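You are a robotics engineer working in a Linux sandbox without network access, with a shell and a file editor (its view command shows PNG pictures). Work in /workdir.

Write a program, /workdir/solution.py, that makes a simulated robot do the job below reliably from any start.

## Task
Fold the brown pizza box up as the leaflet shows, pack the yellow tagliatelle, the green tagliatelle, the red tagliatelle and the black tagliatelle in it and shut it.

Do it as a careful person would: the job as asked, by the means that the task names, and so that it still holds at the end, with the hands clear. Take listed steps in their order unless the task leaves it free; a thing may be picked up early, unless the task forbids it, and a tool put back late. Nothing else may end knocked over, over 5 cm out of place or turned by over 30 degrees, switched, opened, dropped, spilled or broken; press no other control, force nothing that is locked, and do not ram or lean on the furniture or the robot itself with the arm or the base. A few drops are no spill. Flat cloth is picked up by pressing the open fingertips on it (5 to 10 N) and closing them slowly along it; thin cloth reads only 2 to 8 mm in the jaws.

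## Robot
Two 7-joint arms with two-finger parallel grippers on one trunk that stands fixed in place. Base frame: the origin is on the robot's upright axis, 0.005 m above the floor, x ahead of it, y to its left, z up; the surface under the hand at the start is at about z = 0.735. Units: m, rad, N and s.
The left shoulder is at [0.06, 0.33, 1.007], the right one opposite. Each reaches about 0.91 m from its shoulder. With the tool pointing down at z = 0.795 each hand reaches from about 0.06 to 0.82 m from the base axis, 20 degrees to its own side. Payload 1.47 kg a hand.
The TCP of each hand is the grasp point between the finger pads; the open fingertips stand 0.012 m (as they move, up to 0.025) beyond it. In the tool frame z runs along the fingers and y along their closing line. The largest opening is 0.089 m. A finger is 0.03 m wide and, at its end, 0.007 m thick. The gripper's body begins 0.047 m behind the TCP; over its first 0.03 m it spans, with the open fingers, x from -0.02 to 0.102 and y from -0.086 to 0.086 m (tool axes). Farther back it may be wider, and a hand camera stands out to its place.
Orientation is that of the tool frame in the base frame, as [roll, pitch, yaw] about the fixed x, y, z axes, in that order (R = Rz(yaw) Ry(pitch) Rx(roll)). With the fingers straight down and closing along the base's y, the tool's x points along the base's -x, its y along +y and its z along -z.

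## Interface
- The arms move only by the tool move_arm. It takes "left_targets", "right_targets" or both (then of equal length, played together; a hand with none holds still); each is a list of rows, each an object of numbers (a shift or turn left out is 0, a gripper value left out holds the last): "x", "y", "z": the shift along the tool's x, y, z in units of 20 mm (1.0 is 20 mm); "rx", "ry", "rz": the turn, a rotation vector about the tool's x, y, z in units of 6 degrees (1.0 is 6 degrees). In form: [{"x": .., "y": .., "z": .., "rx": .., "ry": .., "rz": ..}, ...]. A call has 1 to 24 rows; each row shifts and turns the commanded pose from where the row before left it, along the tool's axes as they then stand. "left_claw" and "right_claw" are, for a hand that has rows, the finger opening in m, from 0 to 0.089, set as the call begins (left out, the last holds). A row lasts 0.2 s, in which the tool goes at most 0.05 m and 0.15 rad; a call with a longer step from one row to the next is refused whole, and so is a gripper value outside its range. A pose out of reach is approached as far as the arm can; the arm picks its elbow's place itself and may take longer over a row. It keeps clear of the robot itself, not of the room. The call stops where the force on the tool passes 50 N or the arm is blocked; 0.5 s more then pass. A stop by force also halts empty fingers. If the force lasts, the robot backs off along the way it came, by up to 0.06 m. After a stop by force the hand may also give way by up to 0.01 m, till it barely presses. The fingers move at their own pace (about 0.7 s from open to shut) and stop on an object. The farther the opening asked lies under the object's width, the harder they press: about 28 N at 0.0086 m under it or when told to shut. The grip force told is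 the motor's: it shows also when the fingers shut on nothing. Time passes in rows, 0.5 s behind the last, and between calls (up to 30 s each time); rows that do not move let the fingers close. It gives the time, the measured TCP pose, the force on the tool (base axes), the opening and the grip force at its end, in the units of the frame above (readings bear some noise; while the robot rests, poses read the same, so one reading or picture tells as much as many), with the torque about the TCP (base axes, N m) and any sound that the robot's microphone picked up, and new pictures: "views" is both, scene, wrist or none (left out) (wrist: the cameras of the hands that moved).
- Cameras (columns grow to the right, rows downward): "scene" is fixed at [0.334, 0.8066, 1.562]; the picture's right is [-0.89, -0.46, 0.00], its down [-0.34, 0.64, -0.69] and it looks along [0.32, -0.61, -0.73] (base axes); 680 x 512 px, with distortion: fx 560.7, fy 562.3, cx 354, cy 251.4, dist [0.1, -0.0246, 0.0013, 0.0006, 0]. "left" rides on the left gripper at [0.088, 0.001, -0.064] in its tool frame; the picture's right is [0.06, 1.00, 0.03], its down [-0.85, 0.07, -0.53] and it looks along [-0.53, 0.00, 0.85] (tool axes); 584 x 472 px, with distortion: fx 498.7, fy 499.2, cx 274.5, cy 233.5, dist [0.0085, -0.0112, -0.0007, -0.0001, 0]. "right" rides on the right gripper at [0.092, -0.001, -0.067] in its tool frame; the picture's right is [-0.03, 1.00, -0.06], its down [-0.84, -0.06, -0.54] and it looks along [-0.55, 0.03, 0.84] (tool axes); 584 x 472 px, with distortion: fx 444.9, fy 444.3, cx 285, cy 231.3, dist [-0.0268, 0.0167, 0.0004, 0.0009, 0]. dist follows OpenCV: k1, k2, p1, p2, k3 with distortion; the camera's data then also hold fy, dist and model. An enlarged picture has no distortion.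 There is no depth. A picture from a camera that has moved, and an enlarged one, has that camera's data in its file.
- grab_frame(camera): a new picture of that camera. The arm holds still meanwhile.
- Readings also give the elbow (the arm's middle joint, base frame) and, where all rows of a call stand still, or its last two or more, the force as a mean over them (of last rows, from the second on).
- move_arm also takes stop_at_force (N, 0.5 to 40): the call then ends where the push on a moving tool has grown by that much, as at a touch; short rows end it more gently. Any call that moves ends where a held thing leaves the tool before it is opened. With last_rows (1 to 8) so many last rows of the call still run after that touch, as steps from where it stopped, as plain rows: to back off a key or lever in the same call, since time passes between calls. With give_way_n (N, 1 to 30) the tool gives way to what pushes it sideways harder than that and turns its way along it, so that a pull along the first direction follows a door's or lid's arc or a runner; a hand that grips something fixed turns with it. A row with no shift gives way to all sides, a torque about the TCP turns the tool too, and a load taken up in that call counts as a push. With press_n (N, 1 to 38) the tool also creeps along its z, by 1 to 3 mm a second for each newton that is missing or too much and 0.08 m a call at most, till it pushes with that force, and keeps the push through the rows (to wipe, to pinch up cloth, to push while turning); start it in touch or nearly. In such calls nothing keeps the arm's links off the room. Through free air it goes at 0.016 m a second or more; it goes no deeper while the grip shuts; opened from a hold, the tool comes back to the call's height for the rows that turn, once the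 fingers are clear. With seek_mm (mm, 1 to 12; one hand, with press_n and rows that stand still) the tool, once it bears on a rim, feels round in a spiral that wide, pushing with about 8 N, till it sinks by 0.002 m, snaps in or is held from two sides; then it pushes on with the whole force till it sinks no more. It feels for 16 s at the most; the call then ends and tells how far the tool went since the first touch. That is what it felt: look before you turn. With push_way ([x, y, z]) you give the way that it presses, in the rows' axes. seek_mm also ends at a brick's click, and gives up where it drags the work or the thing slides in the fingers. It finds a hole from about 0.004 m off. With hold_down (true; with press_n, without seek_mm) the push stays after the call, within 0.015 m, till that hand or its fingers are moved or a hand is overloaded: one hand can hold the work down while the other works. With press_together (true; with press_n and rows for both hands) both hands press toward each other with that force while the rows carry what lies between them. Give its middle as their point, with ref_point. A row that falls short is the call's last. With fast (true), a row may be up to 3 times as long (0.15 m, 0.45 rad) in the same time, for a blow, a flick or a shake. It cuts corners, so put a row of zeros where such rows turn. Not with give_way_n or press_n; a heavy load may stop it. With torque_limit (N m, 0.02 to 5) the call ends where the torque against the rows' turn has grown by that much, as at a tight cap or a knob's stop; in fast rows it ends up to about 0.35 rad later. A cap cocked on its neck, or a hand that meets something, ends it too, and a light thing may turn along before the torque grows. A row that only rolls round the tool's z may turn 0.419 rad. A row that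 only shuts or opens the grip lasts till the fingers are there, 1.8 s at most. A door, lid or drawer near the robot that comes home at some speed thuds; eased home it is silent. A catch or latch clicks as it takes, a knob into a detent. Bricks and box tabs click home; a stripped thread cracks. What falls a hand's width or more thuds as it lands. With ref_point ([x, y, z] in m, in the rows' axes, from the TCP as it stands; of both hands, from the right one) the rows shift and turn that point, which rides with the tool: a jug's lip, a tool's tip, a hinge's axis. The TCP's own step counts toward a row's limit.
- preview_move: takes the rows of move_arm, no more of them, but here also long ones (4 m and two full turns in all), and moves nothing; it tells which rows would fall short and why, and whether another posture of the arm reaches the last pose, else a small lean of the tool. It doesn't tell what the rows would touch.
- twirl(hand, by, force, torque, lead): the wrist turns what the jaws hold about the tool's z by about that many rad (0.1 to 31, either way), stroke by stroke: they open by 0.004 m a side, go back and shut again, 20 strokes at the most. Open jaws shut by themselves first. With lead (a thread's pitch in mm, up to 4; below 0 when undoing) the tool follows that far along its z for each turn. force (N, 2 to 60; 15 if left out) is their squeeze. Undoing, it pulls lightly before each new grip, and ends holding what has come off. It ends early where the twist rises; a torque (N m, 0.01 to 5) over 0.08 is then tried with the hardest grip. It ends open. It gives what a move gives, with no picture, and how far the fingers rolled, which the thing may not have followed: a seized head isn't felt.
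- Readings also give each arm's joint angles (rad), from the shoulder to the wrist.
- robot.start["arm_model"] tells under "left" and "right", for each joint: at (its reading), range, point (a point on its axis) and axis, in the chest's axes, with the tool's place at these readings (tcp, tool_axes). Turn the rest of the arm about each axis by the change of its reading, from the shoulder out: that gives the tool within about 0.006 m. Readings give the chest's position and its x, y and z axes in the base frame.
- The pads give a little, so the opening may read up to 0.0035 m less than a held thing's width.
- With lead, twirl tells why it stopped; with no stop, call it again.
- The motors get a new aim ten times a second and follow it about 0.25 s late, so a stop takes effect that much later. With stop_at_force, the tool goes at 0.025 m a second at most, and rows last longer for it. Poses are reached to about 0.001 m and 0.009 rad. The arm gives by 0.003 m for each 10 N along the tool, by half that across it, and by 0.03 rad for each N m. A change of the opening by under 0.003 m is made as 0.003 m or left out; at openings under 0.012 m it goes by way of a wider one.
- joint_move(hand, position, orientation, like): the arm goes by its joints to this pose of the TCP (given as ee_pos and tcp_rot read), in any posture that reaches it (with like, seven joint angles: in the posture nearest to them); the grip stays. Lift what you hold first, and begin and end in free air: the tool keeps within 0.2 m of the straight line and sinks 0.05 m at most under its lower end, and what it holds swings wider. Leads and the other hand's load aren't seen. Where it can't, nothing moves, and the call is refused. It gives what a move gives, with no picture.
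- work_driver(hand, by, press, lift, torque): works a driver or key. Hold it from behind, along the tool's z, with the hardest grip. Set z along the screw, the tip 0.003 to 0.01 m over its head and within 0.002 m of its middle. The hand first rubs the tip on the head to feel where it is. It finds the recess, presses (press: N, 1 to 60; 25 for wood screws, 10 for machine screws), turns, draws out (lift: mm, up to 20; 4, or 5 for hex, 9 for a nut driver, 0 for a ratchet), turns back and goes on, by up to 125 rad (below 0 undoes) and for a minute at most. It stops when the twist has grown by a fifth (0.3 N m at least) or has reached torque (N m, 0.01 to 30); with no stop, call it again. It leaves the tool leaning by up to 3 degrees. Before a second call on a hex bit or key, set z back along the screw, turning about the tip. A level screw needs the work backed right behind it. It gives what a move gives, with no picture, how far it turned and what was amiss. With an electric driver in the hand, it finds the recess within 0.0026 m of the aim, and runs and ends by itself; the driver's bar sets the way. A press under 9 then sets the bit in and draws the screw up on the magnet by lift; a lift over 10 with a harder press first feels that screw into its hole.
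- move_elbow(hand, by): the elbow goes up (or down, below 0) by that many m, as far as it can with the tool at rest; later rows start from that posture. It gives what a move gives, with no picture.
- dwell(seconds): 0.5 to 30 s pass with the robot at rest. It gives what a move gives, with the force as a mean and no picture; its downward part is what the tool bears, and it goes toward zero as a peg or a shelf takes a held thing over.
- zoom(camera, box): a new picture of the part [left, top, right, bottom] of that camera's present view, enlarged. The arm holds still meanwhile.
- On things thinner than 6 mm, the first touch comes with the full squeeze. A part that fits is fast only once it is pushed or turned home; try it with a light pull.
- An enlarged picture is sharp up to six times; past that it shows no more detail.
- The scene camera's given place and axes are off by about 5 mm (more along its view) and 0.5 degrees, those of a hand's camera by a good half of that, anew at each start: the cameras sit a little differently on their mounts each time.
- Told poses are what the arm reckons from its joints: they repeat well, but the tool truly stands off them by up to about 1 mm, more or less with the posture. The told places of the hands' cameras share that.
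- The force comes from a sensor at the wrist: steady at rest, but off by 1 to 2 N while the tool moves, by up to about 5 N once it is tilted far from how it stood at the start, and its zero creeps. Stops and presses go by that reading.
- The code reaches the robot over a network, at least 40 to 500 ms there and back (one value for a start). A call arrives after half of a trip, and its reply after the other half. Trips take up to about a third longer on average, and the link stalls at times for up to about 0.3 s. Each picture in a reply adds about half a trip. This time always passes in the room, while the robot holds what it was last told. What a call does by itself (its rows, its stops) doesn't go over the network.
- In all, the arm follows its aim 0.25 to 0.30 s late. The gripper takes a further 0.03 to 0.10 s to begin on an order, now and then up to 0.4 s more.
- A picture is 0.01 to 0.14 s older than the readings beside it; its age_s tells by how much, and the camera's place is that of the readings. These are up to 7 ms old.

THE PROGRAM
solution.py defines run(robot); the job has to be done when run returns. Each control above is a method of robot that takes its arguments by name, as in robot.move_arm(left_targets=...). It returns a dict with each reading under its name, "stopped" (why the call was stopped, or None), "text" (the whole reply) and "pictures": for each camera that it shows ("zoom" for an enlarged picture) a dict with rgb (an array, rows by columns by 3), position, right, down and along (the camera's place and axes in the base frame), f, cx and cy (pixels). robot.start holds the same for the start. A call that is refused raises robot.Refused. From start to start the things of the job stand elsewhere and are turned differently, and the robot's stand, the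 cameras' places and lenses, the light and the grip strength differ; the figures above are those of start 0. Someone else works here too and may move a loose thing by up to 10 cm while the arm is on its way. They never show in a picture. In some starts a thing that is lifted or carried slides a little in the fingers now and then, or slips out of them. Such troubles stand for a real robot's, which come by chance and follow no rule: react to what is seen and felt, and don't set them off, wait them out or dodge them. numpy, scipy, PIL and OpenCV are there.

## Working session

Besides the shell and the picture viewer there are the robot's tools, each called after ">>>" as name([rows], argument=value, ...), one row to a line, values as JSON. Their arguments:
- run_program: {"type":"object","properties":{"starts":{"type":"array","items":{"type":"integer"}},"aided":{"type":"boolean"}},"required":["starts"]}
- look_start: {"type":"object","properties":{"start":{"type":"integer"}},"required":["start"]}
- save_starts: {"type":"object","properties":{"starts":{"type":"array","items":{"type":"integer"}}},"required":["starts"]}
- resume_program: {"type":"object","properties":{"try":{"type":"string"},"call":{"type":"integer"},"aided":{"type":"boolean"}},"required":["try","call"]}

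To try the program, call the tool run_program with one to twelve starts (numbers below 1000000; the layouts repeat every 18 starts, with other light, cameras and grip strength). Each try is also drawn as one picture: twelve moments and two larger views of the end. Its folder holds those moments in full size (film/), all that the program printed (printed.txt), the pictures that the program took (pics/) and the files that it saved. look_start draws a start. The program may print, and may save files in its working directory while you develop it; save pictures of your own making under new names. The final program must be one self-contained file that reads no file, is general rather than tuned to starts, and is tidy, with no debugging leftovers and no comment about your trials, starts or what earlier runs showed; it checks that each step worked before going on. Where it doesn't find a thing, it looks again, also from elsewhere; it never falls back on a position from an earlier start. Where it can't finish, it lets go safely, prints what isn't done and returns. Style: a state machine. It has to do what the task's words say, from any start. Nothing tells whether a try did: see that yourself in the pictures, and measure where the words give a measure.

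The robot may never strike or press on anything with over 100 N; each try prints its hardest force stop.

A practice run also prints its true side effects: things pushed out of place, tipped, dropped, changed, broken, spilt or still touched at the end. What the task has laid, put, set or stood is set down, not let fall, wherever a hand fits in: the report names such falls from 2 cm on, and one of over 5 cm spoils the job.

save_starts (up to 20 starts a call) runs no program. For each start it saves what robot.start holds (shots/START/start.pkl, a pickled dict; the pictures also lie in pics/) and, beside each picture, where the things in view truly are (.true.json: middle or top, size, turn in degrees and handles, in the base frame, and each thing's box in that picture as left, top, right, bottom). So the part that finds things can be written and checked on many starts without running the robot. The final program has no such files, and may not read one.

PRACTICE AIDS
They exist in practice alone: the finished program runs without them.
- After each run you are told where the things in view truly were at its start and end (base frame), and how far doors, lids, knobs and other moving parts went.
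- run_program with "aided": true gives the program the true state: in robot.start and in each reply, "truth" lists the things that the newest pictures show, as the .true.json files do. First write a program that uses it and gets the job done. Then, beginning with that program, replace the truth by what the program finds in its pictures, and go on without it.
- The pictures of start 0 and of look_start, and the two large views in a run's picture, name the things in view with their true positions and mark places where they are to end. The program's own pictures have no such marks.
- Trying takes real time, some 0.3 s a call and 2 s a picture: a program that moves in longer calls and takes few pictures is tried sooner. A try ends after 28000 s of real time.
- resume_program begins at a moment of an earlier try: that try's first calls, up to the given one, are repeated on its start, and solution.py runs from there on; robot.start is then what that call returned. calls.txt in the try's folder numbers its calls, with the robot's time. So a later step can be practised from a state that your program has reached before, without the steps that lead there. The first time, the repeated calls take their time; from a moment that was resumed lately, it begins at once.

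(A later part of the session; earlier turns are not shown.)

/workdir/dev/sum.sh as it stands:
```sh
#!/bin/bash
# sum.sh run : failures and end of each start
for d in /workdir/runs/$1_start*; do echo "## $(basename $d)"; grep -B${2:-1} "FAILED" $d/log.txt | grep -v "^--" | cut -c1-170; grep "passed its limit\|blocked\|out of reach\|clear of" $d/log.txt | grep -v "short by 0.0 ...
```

>>> run_program(starts=[10,23,33,25,29,18], aided=true)

```text
start 10: the program ran to its end; ended at 712 s after 319 calls; force stops 0; side effects: none; picture: runs/061_start10/film.png
truly, at the start (base frame, m): brown pizza box middle [0.612, 0.286, 0.732], turned -24.0 degrees; tagliatelle middle [0.633, -0.011, 0.744], turned -7.0 degrees; brown pizza box inside top [0.613, 0.288, 0.733], turned -24.0 degrees; tagliatelle middle [0.677, -0.101, 0.744], turned -140.0 degrees; tagliatelle middle [0.563, -0.182, 0.744], turned 172.0 degrees; tagliatelle middle [0.533, -0.071, 0.744], turned -153.0 degrees; brown pizza box left front ear middle [0.468, 0.226, 0.732], turned to -0.0 degrees (shut 90.0, open 0.0); brown pizza box left side middle [0.513, 0.329, 0.732], turned to -0.0 degrees (shut 90.0, open 0.0); brown pizza box front wall middle [0.567, 0.182, 0.732], turned to -0.0 degrees (shut 90.0, open 0.0); brown pizza box wall top middle [0.555, 0.155, 0.732], turned to -0.0 degrees (shut 90.0, open 0.0); brown pizza box inner wall middle [0.544, 0.128, 0.732], turned to -0.0 degrees (shut 90.0, open 0.0); brown pizza box left back ear middle [0.558, 0.433, 0.732], turned to 0.0 degrees (shut 90.0, open 0.0); brown pizza box right front ear middle [0.667, 0.14, 0.732], turned to -0.0 degrees (shut 90.0, open 0.0); brown pizza box back wall middle [0.658,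 0.39, 0.732], turned to -0.0 degrees (shut 90.0, open 0.0); brown pizza box right side middle [0.712, 0.243, 0.732], turned to -0.0 degrees (shut 90.0, open 0.0)
truly, at the end (base frame, m): brown pizza box middle [0.567, 0.111, 0.732], turned 3.0 degrees; brown pizza box wall top middle [0.571, 0.028, 0.786], turned to 79.9 degrees (shut 90.0, open 0.0); brown pizza box front wall middle [0.571, 0.024, 0.759], turned to 89.5 degrees (shut 90.0, open 0.0); brown pizza box inner wall middle [0.571, 0.031, 0.76], turned to 99.2 degrees (shut 90.0, open 0.0); brown pizza box lid flap middle [0.571, 0.035, 0.761], turned to 89.5 degrees (shut 90.0, open 0.0); brown pizza box left front ear middle [0.519, 0.025, 0.759], turned to 89.6 degrees (shut 90.0, open 0.0); brown pizza box lid middle [0.567, 0.116, 0.784], turned to 90.7 degrees (shut 90.0, open 0.0); brown pizza box left lid wing middle [0.491, 0.109, 0.763], turned to 92.1 degrees (shut 90.0, open 0.0); brown pizza box right lid wing middle [0.644, 0.117, 0.763], turned to 89.7 degrees (shut 90.0, open 0.0); brown pizza box left side middle [0.486, 0.107, 0.759], turned to 89.3 degrees (shut 90.0, open 0.0); brown pizza box right side middle [0.649, 0.115, 0.759], turned to 89.3 degrees (shut 90.0, open 0.0); brown pizza box back wall middle [0.563, 0.198, 0.759], turned to 90.0 degrees (shut 90.0, open 0.0); brown pizza box left back ear middle [0.511, 0.192, 0.759], turned to 89.6 degrees (shut 90.0, open 0.0); pink salt rock middle [0.934, -0.029, 0.785], turned 128.0 degrees
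truly, parts that move: brown pizza box left front ear turns from 90 (shut) to 0 (open) degrees: -0 at the start, -54.3 to 160.1 on the way, 89.6 at the end; brown pizza box left side turns from 90 (shut) to 0 (open) degrees: -0 at the start, -0.2 to 155 on the way, 89.3 at the end; brown pizza box front wall turns from 90 (shut) to 0 (open) degrees: -0 at the start, -0.2 to 91.5 on the way, 89.5 at the end; brown pizza box wall top turns from 90 (shut) to 0 (open) degrees: -0 at the start, -0.1 to 82.9 on the way, 79.9 at the end; brown pizza box inner wall turns from 90 (shut) to 0 (open) degrees: -0 at the start, -0 to 123.3 on the way, 99.2 at the end; brown pizza box left back ear turns from 90 (shut) to 0 (open) degrees: 0 at the start, -54.3 to 165.8 on the way, 89.6 at the end; brown pizza box right front ear turns from 90 (shut) to 0 (open) degrees: -0 at the start, -59.8 to 161.1 on the way, 89.6 at the end; brown pizza box back wall turns from 90 (shut) to 0 (open) degrees: -0 at the start, -0 to 90.5 on the way, 90 at the end

start 23: the program ran to its end; ended at 757 s after 325 calls; force stops 0; side effects: none; picture: runs/061_start23/film.png
truly, at the start (base frame, m): brown pizza box middle [0.506, 0.111, 0.743], turned 4.0 degrees; tagliatelle middle [0.606, -0.122, 0.755], turned -168.0 degrees; brown pizza box inside top [0.506, 0.113, 0.744], turned 4.0 degrees; tagliatelle middle [0.66, -0.338, 0.755], turned 7.0 degrees; tagliatelle middle [0.719, -0.097, 0.755], turned 76.0 degrees; tagliatelle middle [0.727, -0.189, 0.755], turned -147.0 degrees; brown pizza box left side middle [0.398, 0.103, 0.743], turned to -0.0 degrees (shut 90.0, open 0.0); brown pizza box left back ear middle [0.389, 0.215, 0.743], turned to 0.0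 degrees (shut 90.0, open 0.0); brown pizza box back wall middle [0.497, 0.224, 0.743], turned to -0.0 degrees (shut 90.0, open 0.0); brown pizza box left front ear middle [0.407, -0.01, 0.743], turned to -0.0 degrees (shut 90.0, open 0.0); brown pizza box front wall middle [0.514, -0.002, 0.743], turned to -0.0 degrees (shut 90.0, open 0.0); brown pizza box right side middle [0.614, 0.119, 0.743], turned to -0.0 degrees (shut 90.0, open 0.0); brown pizza box right back ear middle [0.605, 0.231, 0.743], turned to 0.0 degrees (shut 90.0, open 0.0); brown pizza box left lid wing middle [0.391, 0.327, 0.743], turned to 0.0 degrees (shut 90.0, open 0.0); brown pizza box wall top middle [0.517, -0.032, 0.743], turned to -0.0 degrees (shut 90.0, open 0.0); brown pizza box lid middle [0.489, 0.332, 0.743], turned to 0.0 degrees (shut 90.0, open 0.0)
truly, at the end (base frame, m): brown pizza box middle [0.477, 0.08, 0.743], turned 1.0 degrees; brown pizza box wall top middle [0.479, -0.003, 0.796], turned to 85.3 degrees (shut 90.0, open 0.0); brown pizza box front wall middle [0.479, -0.007, 0.769], turned to 89.5 degrees (shut 90.0, open 0.0); brown pizza box lid flap middle [0.479, 0.005, 0.775], turned to 88.3 degrees (shut 90.0, open 0.0); brown pizza box inner wall middle [0.479, 0.0, 0.77], turned to 93.9 degrees (shut 90.0, open 0.0); brown pizza box left front ear middle [0.426, -0.004, 0.77], turned to 89.6 degrees (shut 90.0, open 0.0); brown pizza box lid middle [0.477, 0.087, 0.796], turned to 91.5 degrees (shut 90.0, open 0.0); brown pizza box right lid wing middle [0.553, 0.085, 0.776], turned to 92.6 degrees (shut 90.0, open 0.0); brown pizza box left lid wing middle [0.4, 0.082, 0.776], turned to 90.7 degrees (shut 90.0, open 0.0); brown pizza box right side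 middle [0.559, 0.082, 0.769], turned to 89.2 degrees (shut 90.0, open 0.0); brown pizza box left side middle [0.395, 0.078, 0.769], turned to 89.2 degrees (shut 90.0, open 0.0); brown pizza box back wall middle [0.475, 0.168, 0.769], turned to 88.2 degrees (shut 90.0, open 0.0); brown pizza box left back ear middle [0.423, 0.162, 0.77], turned to 89.9 degrees (shut 90.0, open 0.0); chilli oil bottle middle [0.782, -0.337, 0.842], turned 70.0 degrees; herb oil bottle middle [0.782, -0.452, 0.842], turned 24.0 degrees
truly, parts that move: brown pizza box left side turns from 90 (shut) to 0 (open) degrees: -0 at the start, -0 to 160.4 on the way, 89.2 at the end; brown pizza box left back ear turns from 90 (shut) to 0 (open) degrees: 0 at the start, -74 to 168.8 on the way, 89.9 at the end; brown pizza box back wall turns from 90 (shut) to 0 (open) degrees: -0 at the start, -0 to 90.5 on the way, 88.2 at the end; brown pizza box left front ear turns from 90 (shut) to 0 (open) degrees: -0 at the start, -74 to 160.9 on the way, 89.6 at the end; brown pizza box front wall turns from 90 (shut) to 0 (open) degrees: -0 at the start, -0.1 to 91.3 on the way, 89.5 at the end; brown pizza box right side turns from 90 (shut) to 0 (open) degrees: -0 at the start, -0 to 160.6 on the way, 89.2 at the end; brown pizza box right back ear turns from 90 (shut) to 0 (open) degrees: 0 at the start, -74.3 to 168.3 on the way, 89.5 at the end; brown pizza box left lid wing turns from 90 (shut) to 0 (open) degrees: 0 at the start, 0 to 171.5 on the way, 90.7 at the end

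start 33: the program ran to its end; ended at 687 s after 314 calls; force stops 0; side effects: none; picture: runs/061_start33/film.png
truly, at the start (base frame, m): brown pizza box middle [0.525, 0.303, 0.739], turned 6.0 degrees; tagliatelle middle [0.514, -0.179, 0.751], turned 105.0 degrees; brown pizza box inside top [0.525, 0.305, 0.74], turned 6.0 degrees; tagliatelle middle [0.712, -0.034, 0.751], turned 175.0 degrees; tagliatelle middle [0.561, -0.047, 0.751], turned -130.0 degrees; tagliatelle middle [0.445, -0.035, 0.751], turned -174.0 degrees; brown pizza box left side middle [0.418, 0.291, 0.739], turned to -0.0 degrees (shut 90.0, open 0.0); brown pizza box left front ear middle [0.43, 0.179, 0.739], turned to -0.0 degrees (shut 90.0, open 0.0); brown pizza box left back ear middle [0.406, 0.403, 0.739], turned to 0.0 degrees (shut 90.0, open 0.0); brown pizza box front wall middle [0.538, 0.19, 0.739], turned to -0.0 degrees (shut 90.0, open 0.0); brown pizza box wall top middle [0.541, 0.161, 0.739], turned to -0.0 degrees (shut 90.0, open 0.0); brown pizza box back wall middle [0.513, 0.415, 0.739], turned to -0.0 degrees (shut 90.0, open 0.0); brown pizza box inner wall middle [0.544, 0.131, 0.739], turned to -0.0 degrees (shut 90.0, open 0.0); yellow salt vial middle [0.69, -0.13, 0.792], turned 119.0 degrees; brown pizza box right side middle [0.633, 0.315, 0.739], turned to -0.0 degrees (shut 90.0, open 0.0); brown pizza box left lid wing middle [0.404, 0.516, 0.739], turned to 0.0 degrees (shut 90.0, open 0.0)
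truly, at the end (base frame, m): brown pizza box middle [0.457, 0.113, 0.739], turned 3.0 degrees; brown pizza box wall top middle [0.461, 0.029, 0.792], turned to 85.1 degrees (shut 90.0, open 0.0); brown pizza box front wall middle [0.461, 0.026, 0.766], turned to 89.5 degrees (shut 90.0, open 0.0); brown pizza box inner wall middle [0.461, 0.033, 0.766], turned to 94.1 degrees (shut 90.0, open 0.0); brown pizza box lid flap middle [0.461, 0.037, 0.77], turned to 88.9 degrees (shut 90.0, open 0.0); yellow salt vial middle [0.69, -0.13, 0.792], turned 119.0 degrees; brown pizza box lid middle [0.457, 0.119, 0.792], turned to 91.1 degrees (shut 90.0, open 0.0); brown pizza box left lid wing middle [0.381, 0.112, 0.771], turned to 90.8 degrees (shut 90.0, open 0.0); brown pizza box right lid wing middle [0.534, 0.119, 0.771], turned to 92.0 degrees (shut 90.0, open 0.0); brown pizza box left side middle [0.376, 0.109, 0.766], turned to 89.2 degrees (shut 90.0, open 0.0); brown pizza box right side middle [0.539, 0.117, 0.766], turned to 89.2 degrees (shut 90.0, open 0.0); chilli oil bottle middle [0.728, -0.222, 0.838], turned -25.0 degrees; brown pizza box back wall middle [0.454, 0.2, 0.766], turned to 89.0 degrees (shut 90.0, open 0.0); brown pizza box left back ear middle [0.401, 0.194, 0.766], turned to 89.5 degrees (shut 90.0, open 0.0)
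truly, parts that move: brown pizza box left side turns from 90 (shut) to 0 (open) degrees: -0 at the start, -0 to 161.5 on the way, 89.2 at the end; brown pizza box left front ear turns from 90 (shut) to 0 (open) degrees: -0 at the start, -78 to 162.3 on the way, 89.6 at the end; brown pizza box left back ear turns from 90 (shut) to 0 (open) degrees: 0 at the start, -78 to 168.3 on the way, 89.5 at the end; brown pizza box front wall turns from 90 (shut) to 0 (open) degrees: -0 at the start, -0.2 to 91.2 on the way, 89.5 at the end; brown pizza box wall top turns from 90 (shut) to 0 (open) degrees: -0 at the start, -0.1 to 85.6 on the way, 85.1 at the end; brown pizza box back wall turns from 90 (shut) to 0 (open) degrees: -0 at the start, -0 to 90.5 on the way, 89 at the end; brown pizza box inner wall turns from 90 (shut) to 0 (open) degrees: -0 at the start, -0 to 122.8 on the way, 94.1 at the end; brown pizza box right side turns from 90 (shut) to 0 (open) degrees: -0 at the start, -0 to 161.2 on the way, 89.2 at the end

start 25: the program ran to its end; ended at 76 s after 61 calls; force stops 0; side effects: none; picture: runs/061_start25/film.png
truly, at the start (base frame, m): brown pizza box middle [0.502, 0.117, 0.736], turned 21.0 degrees; tagliatelle middle [0.445, -0.412, 0.747], turned 85.0 degrees; brown pizza box inside top [0.501, 0.119, 0.737], turned 21.0 degrees; tagliatelle middle [0.543, -0.268, 0.747], turned 114.0 degrees; tagliatelle middle [0.523, -0.202, 0.747], turned -39.0 degrees; tagliatelle middle [0.42, -0.135, 0.747], turned 63.0 degrees; black salt vial middle [0.587, -0.449, 0.789], turned 49.0 degrees; red salt vial middle [0.484, -0.547, 0.789], turned 156.0 degrees; brown pizza box left side middle [0.401, 0.078, 0.736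], turned to -0.0 degrees (shut 90.0, open 0.0); brown pizza box back wall middle [0.461, 0.223, 0.736], turned to -0.0 degrees (shut 90.0, open 0.0); brown pizza box left back ear middle [0.361, 0.183, 0.736], turned to 0.0 degrees (shut 90.0, open 0.0); brown pizza box front wall middle [0.542, 0.011, 0.736], turned to -0.0 degrees (shut 90.0, open 0.0); brown pizza box left front ear middle [0.441, -0.027, 0.736], turned to -0.0 degrees (shut 90.0, open 0.0); brown pizza box wall top middle [0.553, -0.017, 0.736], turned to -0.0 degrees (shut 90.0, open 0.0); brown pizza box right side middle [0.603, 0.156, 0.736], turned to -0.0 degrees (shut 90.0, open 0.0); brown pizza box inner wall middle [0.563, -0.044, 0.736], turned to -0.0 degrees (shut 90.0, open 0.0)
truly, at the end (base frame, m): brown pizza box middle [0.502, 0.117, 0.736], turned 21.0 degrees; tagliatelle middle [0.445, -0.412, 0.747], turned 85.0 degrees; brown pizza box inside top [0.501, 0.119, 0.737], turned 21.0 degrees; tagliatelle middle [0.543, -0.268, 0.747], turned 114.0 degrees; tagliatelle middle [0.523, -0.202, 0.747], turned -39.0 degrees; tagliatelle middle [0.42, -0.135, 0.747], turned 63.0 degrees; brown pizza box left side middle [0.401, 0.078, 0.736], turned to -0.0 degrees (shut 90.0, open 0.0); black salt vial middle [0.587, -0.449, 0.789], turned 49.0 degrees; brown pizza box left back ear middle [0.361, 0.183, 0.736], turned to 0.0 degrees (shut 90.0, open 0.0); brown pizza box back wall middle [0.461, 0.223, 0.736], turned to -0.0 degrees (shut 90.0, open 0.0); brown pizza box left front ear middle [0.441, -0.027, 0.736], turned to -0.0 degrees (shut 90.0, open 0.0); brown pizza box front wall middle [0.542, 0.011, 0.736], turned to -0.0 degrees (shut 90.0, open 0.0); red salt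 vial middle [0.484, -0.547, 0.789], turned 156.0 degrees; brown pizza box wall top middle [0.553, -0.017, 0.736], turned to -0.0 degrees (shut 90.0, open 0.0); brown pizza box right side middle [0.603, 0.156, 0.736], turned to -0.0 degrees (shut 90.0, open 0.0); brown pizza box inner wall middle [0.563, -0.044, 0.736], turned to -0.0 degrees (shut 90.0, open 0.0)
truly, parts that move: brown pizza box left side turns from 90 (shut) to 0 (open) degrees: -0 at the start, -0 to -0 on the way, -0 at the end; brown pizza box back wall turns from 90 (shut) to 0 (open) degrees: -0 at the start, -0 to -0 on the way, -0 at the end; brown pizza box left back ear turns from 90 (shut) to 0 (open) degrees: 0 at the start, 0 to 0 on the way, 0 at the end; brown pizza box front wall turns from 90 (shut) to 0 (open) degrees: -0 at the start, -0 to -0 on the way, -0 at the end; brown pizza box left front ear turns from 90 (shut) to 0 (open) degrees: -0 at the start, -0 to -0 on the way, -0 at the end; brown pizza box wall top turns from 90 (shut) to 0 (open) degrees: -0 at the start, -0 to -0 on the way, -0 at the end; brown pizza box right side turns from 90 (shut) to 0 (open) degrees: -0 at the start, -0 to -0 on the way, -0 at the end; brown pizza box inner wall turns from 90 (shut) to 0 (open) degrees: -0 at the start, -0 to -0 on the way, -0 at the end
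Could not find the flat box: the flat box was not found.
Could not find the flat box: the flat box was not found.
Could not find the flat box: the flat box was not found.
Could not find the flat box: the flat box was not found.
Could not find the flat box: the flat box was not found.
Not done: find the flat box; draw the flat box into reach; fold up the far side; fold up the near side; fold in the back ears; fold in the front ears; lift the front wall; fold up the front wall; roll the inner wall over; lock the tabs; draw the tray into reach; fold up the back wall; press the tabs home; crease the near wing; crease the far wing; fold in the far wing; fold in the near wing; fold in the flap; pick up the yellow tagliatelle; set the yellow tagliatelle in the box; see the yellow tagliatelle lie well in the box; pick up the green tagliatelle; set the green tagliatelle in the box; see the green tagliatelle lie well in the box; pick up the red tagliatelle; set the red tagliatelle in the box; see the red tagliatelle lie well in the box; pick up the black tagliatelle; set the black tagliatelle in the box; see the black tagliatelle lie well in the box; shut the lid; see that the lid stays shut

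start 29: the program ran to its end; ended at 727 s after 327 calls; force stops 0; side effects: none; picture: runs/061_start29/film.png
truly, at the start (base frame, m): brown pizza box middle [0.609, 0.142, 0.739], turned -5.0 degrees; tagliatelle middle [0.625, -0.232, 0.75], turned -12.0 degrees; brown pizza box inside top [0.609, 0.144, 0.74], turned -5.0 degrees; tagliatelle middle [0.746, -0.169, 0.75], turned 6.0 degrees; tagliatelle middle [0.788, -0.299, 0.75], turned 67.0 degrees; tagliatelle middle [0.795, -0.066, 0.75], turned 132.0 degrees; brown pizza box left side middle [0.501, 0.152, 0.739], turned to -0.0 degrees (shut 90.0, open 0.0); brown pizza box left front ear middle [0.491, 0.04, 0.739], turned to -0.0 degrees (shut 90.0, open 0.0); brown pizza box left back ear middle [0.512, 0.264, 0.739], turned to 0.0 degrees (shut 90.0, open 0.0); brown pizza box front wall middle [0.598, 0.029, 0.739], turned to -0.0 degrees (shut 90.0, open 0.0); brown pizza box wall top middle [0.595, 0.0, 0.739], turned to -0.0 degrees (shut 90.0, open 0.0); brown pizza box back wall middle [0.62, 0.255, 0.739], turned to -0.0 degrees (shut 90.0, open 0.0); brown pizza box inner wall middle [0.593, -0.03, 0.739], turned to -0.0 degrees (shut 90.0, open 0.0); brown pizza box left lid wing middle [0.533, 0.375, 0.739], turned to 0.0 degrees (shut 90.0, open 0.0); brown pizza box right side middle [0.717, 0.132, 0.739], turned to -0.0 degrees (shut 90.0, open 0.0); brown pizza box right front ear middle [0.706, 0.02, 0.739], turned to -0.0 degrees (shut 90.0, open 0.0)
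truly, at the end (base frame, m): brown pizza box middle [0.583, 0.001, 0.739], turned 1.0 degrees; brown pizza box wall top middle [0.584, -0.083, 0.792], turned to 86.4 degrees (shut 90.0, open 0.0); brown pizza box front wall middle [0.584, -0.086, 0.765], turned to 89.5 degrees (shut 90.0, open 0.0); brown pizza box inner wall middle [0.584, -0.079, 0.766], turned to 92.8 degrees (shut 90.0, open 0.0); brown pizza box lid flap middle [0.584, -0.075, 0.768], turned to 88.0 degrees (shut 90.0, open 0.0); brown pizza box left front ear middle [0.531, -0.084, 0.766], turned to 89.6 degrees (shut 90.0, open 0.0); brown pizza box lid middle [0.582, 0.007, 0.791], turned to 91.9 degrees (shut 90.0, open 0.0); brown pizza box left lid wing middle [0.506, 0.002, 0.77], turned to 91.4 degrees (shut 90.0, open 0.0); brown pizza box right lid wing middle [0.659, 0.005, 0.77], turned to 91.6 degrees (shut 90.0, open 0.0); brown pizza box left side middle [0.501, -0.001, 0.765], turned to 89.3 degrees (shut 90.0, open 0.0); brown pizza box right side middle [0.664, 0.002, 0.765], turned to 89.3 degrees (shut 90.0, open 0.0); green salt vial middle [0.887, -0.2, 0.792], turned 147.0 degrees; herb oil bottle middle [0.786, -0.48, 0.838], turned 140.0 degrees; brown pizza box back wall middle [0.581, 0.088, 0.765], turned to 88.6 degrees (shut 90.0, open 0.0); brown pizza box left back ear middle [0.529, 0.083, 0.766], turned to 89.5 degrees (shut 90.0, open 0.0)
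truly, parts that move: brown pizza box left side turns from 90 (shut) to 0 (open) degrees: -0 at the start, -0 to 160.7 on the way, 89.3 at the end; brown pizza box left front ear turns from 90 (shut) to 0 (open) degrees: -0 at the start, -74.8 to 162.2 on the way, 89.6 at the end; brown pizza box left back ear turns from 90 (shut) to 0 (open) degrees: 0 at the start, -74.8 to 167.7 on the way, 89.5 at the end; brown pizza box front wall turns from 90 (shut) to 0 (open) degrees: -0 at the start, -0.1 to 91.5 on the way, 89.5 at the end; brown pizza box wall top turns from 90 (shut) to 0 (open) degrees: -0 at the start, -0.1 to 86.7 on the way, 86.4 at the end; brown pizza box back wall turns from 90 (shut) to 0 (open) degrees: -0 at the start, -0 to 90.5 on the way, 88.6 at the end; brown pizza box inner wall turns from 90 (shut) to 0 (open) degrees: -0 at the start, -0 to 123.6 on the way, 92.8 at the end; brown pizza box left lid wing turns from 90 (shut) to 0 (open) degrees: 0 at the start, 0 to 172 on the way, 91.4 at the end
Could not fold up the far side: a side slipped off the finger.

start 18: the program ran to its end; ended at 693 s after 318 calls; force stops 0; side effects: none; picture: runs/061_start18/film.png
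truly, at the start (base frame, m): brown pizza box middle [0.629, 0.198, 0.737], turned -15.0 degrees; tagliatelle middle [0.782, -0.044, 0.748], turned 110.0 degrees; brown pizza box inside top [0.629, 0.2, 0.738], turned -15.0 degrees; tagliatelle middle [0.484, -0.199, 0.748], turned 35.0 degrees; tagliatelle middle [0.632, -0.234, 0.748], turned 165.0 degrees; tagliatelle middle [0.65, -0.148, 0.748], turned -124.0 degrees; brown pizza box left side middle [0.524, 0.226, 0.737], turned to -0.0 degrees (shut 90.0, open 0.0); brown pizza box left front ear middle [0.496, 0.117, 0.737], turned to -0.0 degrees (shut 90.0, open 0.0); brown pizza box left back ear middle [0.553, 0.335, 0.737], turned to 0.0 degrees (shut 90.0, open 0.0); brown pizza box front wall middle [0.6, 0.089, 0.737], turned to -0.0 degrees (shut 90.0, open 0.0); brown pizza box back wall middle [0.658, 0.308, 0.737], turned to -0.0 degrees (shut 90.0, open 0.0); brown pizza box wall top middle [0.592, 0.06, 0.737], turned to -0.0 degrees (shut 90.0, open 0.0); brown pizza box inner wall middle [0.585, 0.031, 0.737], turned to -0.0 degrees (shut 90.0, open 0.0); brown pizza box left lid wing middle [0.592, 0.44, 0.737], turned to 0.0 degrees (shut 90.0, open 0.0); brown pizza box right side middle [0.734, 0.17, 0.737], turned to -0.0 degrees (shut 90.0, open 0.0); brown pizza box lid middle [0.686, 0.412, 0.737], turned to 0.0 degrees (shut 90.0, open 0.0)
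truly, at the end (base frame, m): brown pizza box middle [0.545, -0.004, 0.737], turned 4.0 degrees; brown pizza box wall top middle [0.551, -0.087, 0.79], turned to 88.3 degrees (shut 90.0, open 0.0); brown pizza box front wall middle [0.551, -0.09, 0.764], turned to 89.5 degrees (shut 90.0, open 0.0); brown pizza box inner wall middle [0.551, -0.083, 0.764], turned to 90.9 degrees (shut 90.0, open 0.0); brown pizza box lid flap middle [0.55, -0.079, 0.765], turned to 86.5 degrees (shut 90.0, open 0.0); brown pizza box left front ear middle [0.499, -0.091, 0.764], turned to 89.6 degrees (shut 90.0, open 0.0); brown pizza box lid middle [0.544, 0.003, 0.788], turned to 93.3 degrees (shut 90.0, open 0.0); brown pizza box left lid wing middle [0.468, -0.006, 0.768], turned to 90.8 degrees (shut 90.0, open 0.0); brown pizza box left side middle [0.463, -0.01, 0.764], turned to 89.4 degrees (shut 90.0, open 0.0); brown pizza box right lid wing middle [0.62, 0.006, 0.768], turned to 91.7 degrees (shut 90.0, open 0.0); brown pizza box right side middle [0.626, 0.002, 0.764], turned to 89.4 degrees (shut 90.0, open 0.0); brown pizza box left back ear middle [0.486, 0.075, 0.764], turned to 89.5 degrees (shut 90.0, open 0.0); brown pizza box back wall middle [0.538, 0.084, 0.764], turned to 87.7 degrees (shut 90.0, open 0.0); yellow salt vial middle [0.957, -0.109, 0.79], turned 178.0 degrees
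truly, parts that move: brown pizza box left side turns from 90 (shut) to 0 (open) degrees: -0 at the start, -0.1 to 162.2 on the way, 89.4 at the end; brown pizza box left front ear turns from 90 (shut) to 0 (open) degrees: -0 at the start, -78.8 to 163.1 on the way, 89.6 at the end; brown pizza box left back ear turns from 90 (shut) to 0 (open) degrees: 0 at the start, -78.8 to 172 on the way, 89.5 at the end; brown pizza box front wall turns from 90 (shut) to 0 (open) degrees: -0 at the start, -0.1 to 90.5 on the way, 89.5 at the end; brown pizza box back wall turns from 90 (shut) to 0 (open) degrees: -0 at the start, -0.1 to 90.5 on the way, 87.7 at the end; brown pizza box wall top turns from 90 (shut) to 0 (open) degrees: -0 at the start, -0.2 to 89.9 on the way, 88.3 at the end; brown pizza box inner wall turns from 90 (shut) to 0 (open) degrees: -0 at the start, -0 to 126.4 on the way, 90.9 at the end; brown pizza box left lid wing turns from 90 (shut) to 0 (open) degrees: 0 at the start, 0 to 172 on the way, 90.8 at the end
```

```bash
cd /workdir && dev/sum.sh 061 2; grep -H " home r" runs/061*/log.txt | cut -c6-130
```

```text
## 061_start10
END done real865 box(567 111 732)3 F=90 I=99 LFe=9
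## 061_start18
END done real856 box(545 -4 737)4 F=90 I=91 LFe=90
## 061_start23
END done real943 box(477 80 743)1 F=90 I=94 LFe=90
## 061_start25
== 0 0 find the flat box
FAILED the flat box was not found
== 0 12 find the flat box
FAILED the flat box was not found
== 0 24 find the flat box
FAILED the flat box was not found
== 0 36 find the flat box
FAILED the flat box was not found
== 0 48 find the flat box
FAILED the flat box was not found
END give up real77 box(502 117 736)21 
## 061_start29
36 t74 pry l(135.0 -61.1 13.2) F(0.4 0.4 0.1) rF(-9 -3 40) err(-1.0 0.4)0.9 Rs=0 
37 t76 off l(175.6 -61.4 25.4) F(0.1 0.1 0.0) 
FAILED a side slipped off the finger
   ! 204 left: row 7 (row 7: the arm is stretched; short by 0.003 m and 0.105 rad)
END done real887 box(583 1 739)1 F=90 I=93 LFe=90 
## 061_start33
END done real815 box(457 113 739)3 F=90 I=94 LFe=9
061_start10/log.txt:163 t368 home r(-1.1 -82.5 56.4) F(-4.1 -6.0 40.1) B=38 
061_start18/log.txt:161 t361 home r(-1.5 -81.9 56.1) F(-4.8 -4.4 40.0) I=90 T=90 
061_start23/log.txt:170 t400 home r(-1.6 -82.9 54.9) F(-5.6 -7.5 41.1) B=37 I=93 T=86 
061_start29/log.txt:175 t395 home r(-1.8 -82.9 55.7) F(-5.7 -6.8 41.4) B=36 I=93 T=86 
061_start33/log.txt:163 t362 home r(-1.9 -82.9 55.6) F(-6.8 -7.9 41.2) B=35 I=94 T=86 
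```

```bash
cd /workdir && ls runs/061_start25 runs/061_start25/pics && cat runs/061_start25/printed.txt | head -50 && wc -l src/*.py && cat src/a_head.py src/c_eyes.py
```

```text
runs/061_start25:
all.txt
calls.txt
film
film.png
log.txt
pics
printed.txt
s061_end.png
solution.py
state_0_0.pkl
state_0_12.pkl
state_0_24.pkl
state_0_36.pkl
state_0_48.pkl

runs/061_start25/pics:
000_left.json
000_left.png
000_right.json
000_right.png
000_scene.json
000_scene.png
002_left.json
002_left.png
004_right.json
004_right.png
007_left.json
007_left.png
009_right.json
009_right.png
012_left.json
012_left.png
014_right.json
014_right.png
017_left.json
017_left.png
019_right.json
019_right.png
021_left.json
021_left.png
024_right.json
024_right.png
026_left.json
026_left.png
029_right.json
029_right.png
031_left.json
031_left.png
033_right.json
033_right.png
036_left.json
036_left.png
038_right.json
038_right.png
041_left.json
041_left.png
043_right.json
043_right.png
046_left.json
046_left.png
048_right.json
048_right.png
050_left.json
050_left.png
053_right.json
053_right.png
055_left.json
055_left.png
058_right.json
058_right.png
060_left.json
060_left.png
062_right.json
062_right.png
065_left.json
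065_left.png
067_right.json
067_right.png
070_left.json
070_left.png
072_right.json
072_right.png
073_zoom.json
073_zoom.png
Could not find the flat box: the flat box was not found.
Could not find the flat box: the flat box was not found.
Could not find the flat box: the flat box was not found.
Could not find the flat box: the flat box was not found.
Could not find the flat box: the flat box was not found.
Not done: find the flat box; draw the flat box into reach; fold up the far side; fold up the near side; fold in the back ears; fold in the front ears; lift the front wall; fold up the front wall; roll the inner wall over; lock the tabs; draw the tray into reach; fold up the back wall; press the tabs home; crease the near wing; crease the far wing; fold in the far wing; fold in the near wing; fold in the flap; pick up the yellow tagliatelle; set the yellow tagliatelle in the box; see the yellow tagliatelle lie well in the box; pick up the green tagliatelle; set the green tagliatelle in the box; see the green tagliatelle lie well in the box; pick up the red tagliatelle; set the red tagliatelle in the box; see the red tagliatelle lie well in the box; pick up the black tagliatelle; set the black tagliatelle in the box; see the black tagliatelle lie well in the box; shut the lid; see that the lid stays shut
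   64 src/a_head.py
  236 src/b_arms.py
  242 src/c_eyes.py
  154 src/d_work.py
  410 src/e_job.py
  220 src/f_pack.py
   67 src/g_run.py
 1393 total
"""Fold the pizza box as its leaflet shows, pack the four tagliatelle nests in it and shut it.

Lengths are in millimetres and angles in degrees. The box's frame has its origin on the table under
the middle of the bottom panel, y toward the lid and z up.
"""
import re
from collections import Counter, namedtuple
from functools import partial

import cv2
import numpy as np
from scipy import ndimage
from scipy.optimize import least_squares
from scipy.spatial.transform import Rotation

X, Y, Z = np.eye(3)


class Failed(Exception):
    """A step that did not work."""


def vec(*values):
    return np.array(values, float)


def unit(v):
    return v / np.linalg.norm(v)


def cos(angle):
    return np.cos(np.radians(angle))


def sin(angle):
    return np.sin(np.radians(angle))


def bearing(x, y):
    return np.degrees(np.arctan2(y, x))


def turn(axis, angle):
    return Rotation.from_rotvec(unit(np.asarray(axis, float)) * np.radians(angle)).as_matrix()


def span(start, end, step):
    """Values from start (left out) to end, at most step apart."""
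    return np.linspace(start, end, max(1, int(np.ceil(abs(end - start) / step))) + 1)[1:]


class Frame:
    """A place and heading on the table."""

    def __init__(self, origin, yaw):
        self.origin, self.yaw, self.axes = np.array(origin, float), yaw, turn(Z, yaw)

    def world(self, points):
        return np.asarray(points, float) @ self.axes.T + self.origin

    def local(self, points):
        return (np.asarray(points, float) - self.origin) @ self.axes


# ---------------------------------------------------------------- the box's pattern

CARD = 3.0
SIDE_HINGE, SIDE_HEIGHT = 81.5, 53.5
FRONT_HINGE, TOP_HINGE, FRONT_EDGE = -86.5, -140.0, -199.0
BACK_HINGE, WALL_HEIGHT, LID_LENGTH = vec(0, 86.5, 1.5), 53.0, 164.0
WING_HINGE = 77.0
TABLE_HEIGHT = 735.0


def lid_axes(angle):
    """The ways along a panel raised by this angle behind the tray, and out of its inner face."""
    return vec(0, cos(angle), sin(angle)), vec(0, -sin(angle), cos(angle))


def edge_marks(height, *lines):
    """Points with outward normals along lines that run counterclockwise, and their mirror images."""
    marks = []
    for line in lines:
        for start, end in zip(np.array(line[:-1], float), np.array(line[1:], float)):
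            length, way = np.linalg.norm(end - start), unit(end - start)
            for run in np.linspace(5, length - 5, int(length / 6)):
                marks.append([[*(start + run * way), height], [way[1], -way[0], 0]])
    return np.concatenate([marks, np.array(marks) * [-1, 1, 1]])


FRONT_MARKS = edge_marks(CARD, [(0, -199), (28, -199)], [(29, -201.6), (61, -201.6)], [(76, -199), (79, -147)])
SIDE_MARKS = edge_marks(CARD, [(88, -143.3), (123, -143.3), (133, -123), (133, -86)], [(135, -84), (135, 84)],
                        [(133, 86), (133, 123), (123, 143), (100, 143)])
LID_MARKS = edge_marks(CARD, [(104, 163), (113, 177), (122.3, 195), (122.3, 279), (78, 296.3)],
                       [(72.4, 303.3), (60.8, 347.8), (0, 347.8)])
BLANK_MARKS = np.concatenate([FRONT_MARKS, SIDE_MARKS, LID_MARKS])
RIM_MARKS = edge_marks(56.0, [(0, -88), (80, -88)], [(83, -80), (83, 80)])


# ---------------------------------------------------------------- seeing

class Camera:
    """What is learnt about a hand's camera: how it sits off its told place, and how it sees the table."""

    SPREAD = vec(3, 3, 3, 0.3, 0.3, 0.3, 0.005)  # shift, turn, focal length

    def __init__(self):
        self.correction = np.zeros(len(self.SPREAD))
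        self.table_tint = None


class View:
    """A picture, with its colours taken relative to the table's."""

    def __init__(self, picture, camera):
        self.picture, self.camera = picture, camera
        self.told_axes = np.column_stack([picture[key] for key in ("right", "down", "along")])
        self.told_place = np.array(picture["position"]) * 1000
        rgb = picture["rgb"].astype(np.float32)
        self.sharp = cv2.GaussianBlur(rgb[..., 0], (0, 0), 0.7)
        level = np.log(cv2.GaussianBlur(rgb, (0, 0), 1.2) + 6)
        tint, light = level[..., ::2] - level[..., 1:2], level[..., 1]
        lit = light > np.percentile(light, 85) - 0.7
        if camera.table_tint is None:
            greenest = lit & (tint[..., 0] < np.percentile(tint[lit, 0], 10) + 0.08)
            camera.table_tint = np.median(tint[greenest], axis=0)
        self.red, self.blue = np.moveaxis(tint - camera.table_tint, -1, 0)
        plain = (abs(self.red) < 0.11) & (abs(self.blue) < 0.16)
        self.light = light - np.median(light[plain & lit] if (plain & lit).sum() > 2000 else light[lit])
        self.table = plain & (self.light > -0.6)
        self.card = (self.red > 0.17) & (self.red < 0.7) & (abs(self.blue + 0.14) < 0.2) & (self.light > -0.45)
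        dark, _ = ndimage.label(ndimage.binary_opening(self.light < -0.45, iterations=3))
        self.shown = ~ndimage.binary_dilation((dark > 0) & np.isin(dark, dark[-2]), iterations=4)

    def by_hue(self):
        """This view, telling card from table by hue alone: for walls in shade, seen against the table."""
        red, green, _ = np.moveaxis(self.picture["rgb"].astype(np.float32), -1, 0)
        self.sharp = 3 * cv2.GaussianBlur(red - green * np.exp(self.camera.table_tint[0]), (0, 0), 0.7)
        self.card, self.table = (self.red > 0.17) & (self.red < 0.8) & (self.light > -1.3), self.red < 0.12
        return self

    @property
    def place(self):
        return self.told_place + self.told_axes @ self.camera.correction[:3]

    def project(self, points):
        axes = self.told_axes @ Rotation.from_rotvec(np.radians(self.camera.correction[3:6])).as_matrix()
        seen = (points - self.place) @ axes
        x, y = (np.clip(seen[..., k] / np.maximum(seen[..., 2], 1), -1.2, 1.2) for k in (0, 1))
        k1, k2, p1, p2, k3 = self.picture["dist"]
        r2 = x * x + y * y
        radial = 1 + self.camera.correction[6] + r2 * (k1 + r2 * (k2 + r2 * k3))
        column = self.picture["f"] * (x * radial + 2 * p1 * x * y + p2 * (r2 + 2 * x * x)) + self.picture["cx"]
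        row = self.picture["fy"] * (y * radial + 2 * p2 * x * y + p1 * (r2 + 2 * y * y)) + self.picture["cy"]
        return np.stack([column, row], -1)

    @staticmethod
    def sample(image, pixels):
        return ndimage.map_coordinates(image.astype(np.float32), [pixels[..., 1], pixels[..., 0]], order=1)

    def at(self, image, points):
        return self.sample(image, self.project(points))

    def contrast(self, points, normals, gap):
        """How well card lies inside these marks and table outside them; along the last axis but one."""
        image = self.card.astype(np.float32) - self.table
        return (self.at(image, points - gap * normals) - self.at(image, points + gap * normals)).mean(-1) / 2

    def edges(self, points, normals, reach):
        """Seeks the card's edge across each mark: which are found, at which pixels, and their normals."""
        pixels = self.project(points)
        along = self.project(points + np.cross(Z, normals)) - pixels
        along /= np.linalg.norm(along, axis=1, keepdims=True) + 1e-9
        across = along[:, ::-1] * [1, -1]
        across *= np.sign(((self.project(points + normals) - pixels) * across).sum(1, keepdims=True))
        steps = np.arange(-reach, reach + 0.1, 0.25)
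        line = pixels[:, None] + steps[:, None] * across[:, None]
        profile = sum(self.sample(self.sharp, line + k * along[:, None]) for k in range(-2, 3))
        fall = -ndimage.gaussian_filter1d(profile, 2.0, order=1, mode="nearest")
        gap = (3.0 + 2.0 * self.picture["f"] / np.linalg.norm(points - self.place, axis=1))[:, None, None]
        fall *= self.sample(self.card, line - 3 * across[:, None]) > 0.5
        fall *= self.sample(self.card, line + gap * across[:, None]) < 0.5
        found = fall.max(1) > 6
        return found, (pixels + steps[fall.argmax(1), None] * across)[found], across[found]


def search_box(views, marks, guess, shift, twist):
    """The best place for the marks within a shift and a twist of the guess."""
    while shift > 8:
        step = shift / 12
        shifts = np.mgrid[-12:13, -12:13, 0:1].reshape(3, -1).T * step
        yaws = guess.yaw + np.linspace(-twist, twist, 2 * int(np.ceil(twist / step * 3)) + 1)
        scores = []
        for yaw in yaws:
            frame = Frame(guess.origin, yaw)
            points, normals = frame.world(marks[::3, 0]) + shifts[:, None], marks[::3, 1] @ frame.axes.T
            scores.append(sum(view.contrast(points, normals, max(step, 4)) for view in views))
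        row, column = np.unravel_index(np.argmax(scores), np.shape(scores))
        guess, shift, twist = Frame(guess.origin + shifts[column], yaws[row]), shift / 5, min(twist, step / 2)
    return guess


def fit_box(views, marks, guess, cameras=(), free_height=False):
    """Fits the marks to the edges in the views, and with them the cameras' corrections if any are named.

    Gives the frame and how many marks bear it out in its weakest direction.
    """
    spread = np.tile(Camera.SPREAD, len(cameras))

    def frame_of(values):
        for camera, correction in zip(cameras, values[4:].reshape(-1, len(Camera.SPREAD))):
            camera.correction = correction
        return Frame([*values[:2], values[2] if free_height else guess.origin[2]], values[3])

    def misses(values):
        points = frame_of(values).world(marks[:, 0])
        return np.concatenate([((view.project(points[found]) - pixels) * across).sum(1)
                               for view, (found, pixels, across) in zip(views, edges)])

    def costs(values):
        miss, scale = misses(values), reach / 5
        damped = np.sign(miss) * scale * np.sqrt(np.log1p((miss / scale) ** 2))
        return np.concatenate([damped, 0.01 * (values[:4] - first[:4]), 1.5 * values[4:] / spread])

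    first = values = np.concatenate([guess.origin, [guess.yaw], *(camera.correction for camera in cameras)])
    for reach in (16, 8, 4):
        frame = frame_of(values)
        edges = [view.edges(frame.world(marks[:, 0]), marks[:, 1] @ frame.axes.T, reach) for view in views]
        values = least_squares(costs, values, x_scale="jac", max_nfev=30).x
    normals = np.concatenate([marks[found, 1, :2] for found, _, _ in edges])[abs(misses(values)) < 2]
    return frame_of(values), np.linalg.eigvalsh(normals.T @ normals)[0]


def find_table_edge(views, height):
    """A frame on the table's near edge, with its x pointing into the table."""
    xs, ys = np.arange(200.0, 700), np.arange(-400.0, 700, 10)
    grid = np.stack([*np.meshgrid(xs, ys), np.full((len(ys), len(xs)), height)], -1)
    points = []
    for view in views:
        for y, table, beyond in zip(ys, view.at(view.table, grid) > 0.5, view.at(view.light < -0.45, grid) > 0.5):
            first = ndimage.binary_opening(table, np.ones(12)).argmax()
            if first > 25 and beyond[first - 25:first - 4].all():
                points.append((xs[first], y))
    x, y = np.reshape(points, (-1, 2)).T
    lines = [abs(x - x0 - slope * (y - y0)) < 4 for x0, y0 in points for slope in np.arange(-0.4, 0.4, 0.01)]
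    on_line = max(lines, key=np.sum, default=np.zeros(0))
    if on_line.sum() < 15:
        return None
    slope, offset = np.polyfit(y[on_line], x[on_line], 1)
    return Frame((offset, 0, height), -bearing(1, slope))


def seen_blocked(views, edge, points):
    """Which points some view shows, and none shows against table, card or floor."""
    shown = free = np.zeros(points.shape[:-1], bool)
    for view in views:
        behind = view.place + (points - view.place) * (view.place[2] - edge.origin[2]) / (view.place[2] - points[..., 2:])
        floor = (edge.local(behind)[..., 0] < 5) & (view.at(view.shown & (view.light < -0.2), points) > 0.5)
        free = free | floor | (view.at(view.table | view.card, points) > 0.5)
        shown = shown | (view.at(view.shown, points) > 0.5)
    return shown & ~free


NEST_COLOURS = {
    "yellow": lambda view: (view.blue < -0.32) & (view.red > 0.17) & (view.red < 0.7) & (view.light > -0.8),
    "green": lambda view: (view.blue < -0.24) & (view.red < 0.17),
    "red": lambda view: (view.red > 0.55) & (view.blue > -0.4),
    "black": lambda view: (view.light < -0.5) & (view.blue > -0.1) & (view.red > 0.08) & (view.red < view.blue + 0.29),
}
NEST_HEIGHT = 26.0


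def disc(radius):
    return cv2.getStructuringElement(cv2.MORPH_ELLIPSE, (2 * radius + 1, 2 * radius + 1))


def find_nests(view, colour, height):
    """The round, grooved patches of a colour and of a nest's size, best first, as (middle, width, likeness)."""
    xs, ys = np.arange(250.0, 1000, 1.5), np.arange(-650.0, 650, 1.5)
    grid = np.stack([*np.meshgrid(xs, ys), np.full((len(ys), len(xs)), height + NEST_HEIGHT / 2)], -1)
    mask = (view.at(NEST_COLOURS[colour](view), grid) > 0.5).astype(np.uint8)
    mask = ndimage.binary_fill_holes(cv2.morphologyEx(mask, cv2.MORPH_CLOSE, disc(2))).astype(np.uint8)
    cores, count = ndimage.label(cv2.erode(mask, disc(11)))
    grooves = cv2.morphologyEx(view.at(view.light, grid), cv2.MORPH_BLACKHAT, disc(2))
    nests = []
    for label in range(1, count + 1):
        patch = grid[(cv2.dilate((cores == label).astype(np.uint8), disc(24)) & mask) > 0]
        middle = patch.mean(0)
        sight = (middle - view.place) / (view.place[2] - middle[2]) * [1, 1, 0]
        offsets = (patch - middle) @ np.column_stack([unit(sight), np.cross(Z, unit(sight))])
        width = 4 * offsets[:, 1].std()
        length = width + 0.5 * NEST_HEIGHT * np.linalg.norm(sight)
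        inside = (np.linalg.norm(offsets / [length, width], axis=1) < 0.5).sum()
        likeness = inside / (len(patch) + np.pi / 4 * length * width / 1.5 ** 2 - inside)
        if 40 < width < 63 and likeness > 0.84 and grooves[cores == label].mean() > 0.022:
            nests.append((middle, width, likeness))
    return sorted(nests, key=lambda nest: -nest[2])


def find_near(view, colour, frame, reach=76):
    """Where a nest lies round the frame's origin, in that frame, or None; part of it may be hidden."""
    grid = np.moveaxis(np.mgrid[-reach:reach + 1:2, -reach:reach + 1:2, 16:17], 0, -1)[:, :, 0]
    share = ndimage.gaussian_filter(view.at(NEST_COLOURS[colour](view), frame.world(grid)), 7, mode="constant")
    peaks, _ = ndimage.label(share >= 0.8 * share.max())
    return grid[peaks == peaks.flat[share.argmax()]].mean(0)[:2] if share.max() > 0.45 else None
```

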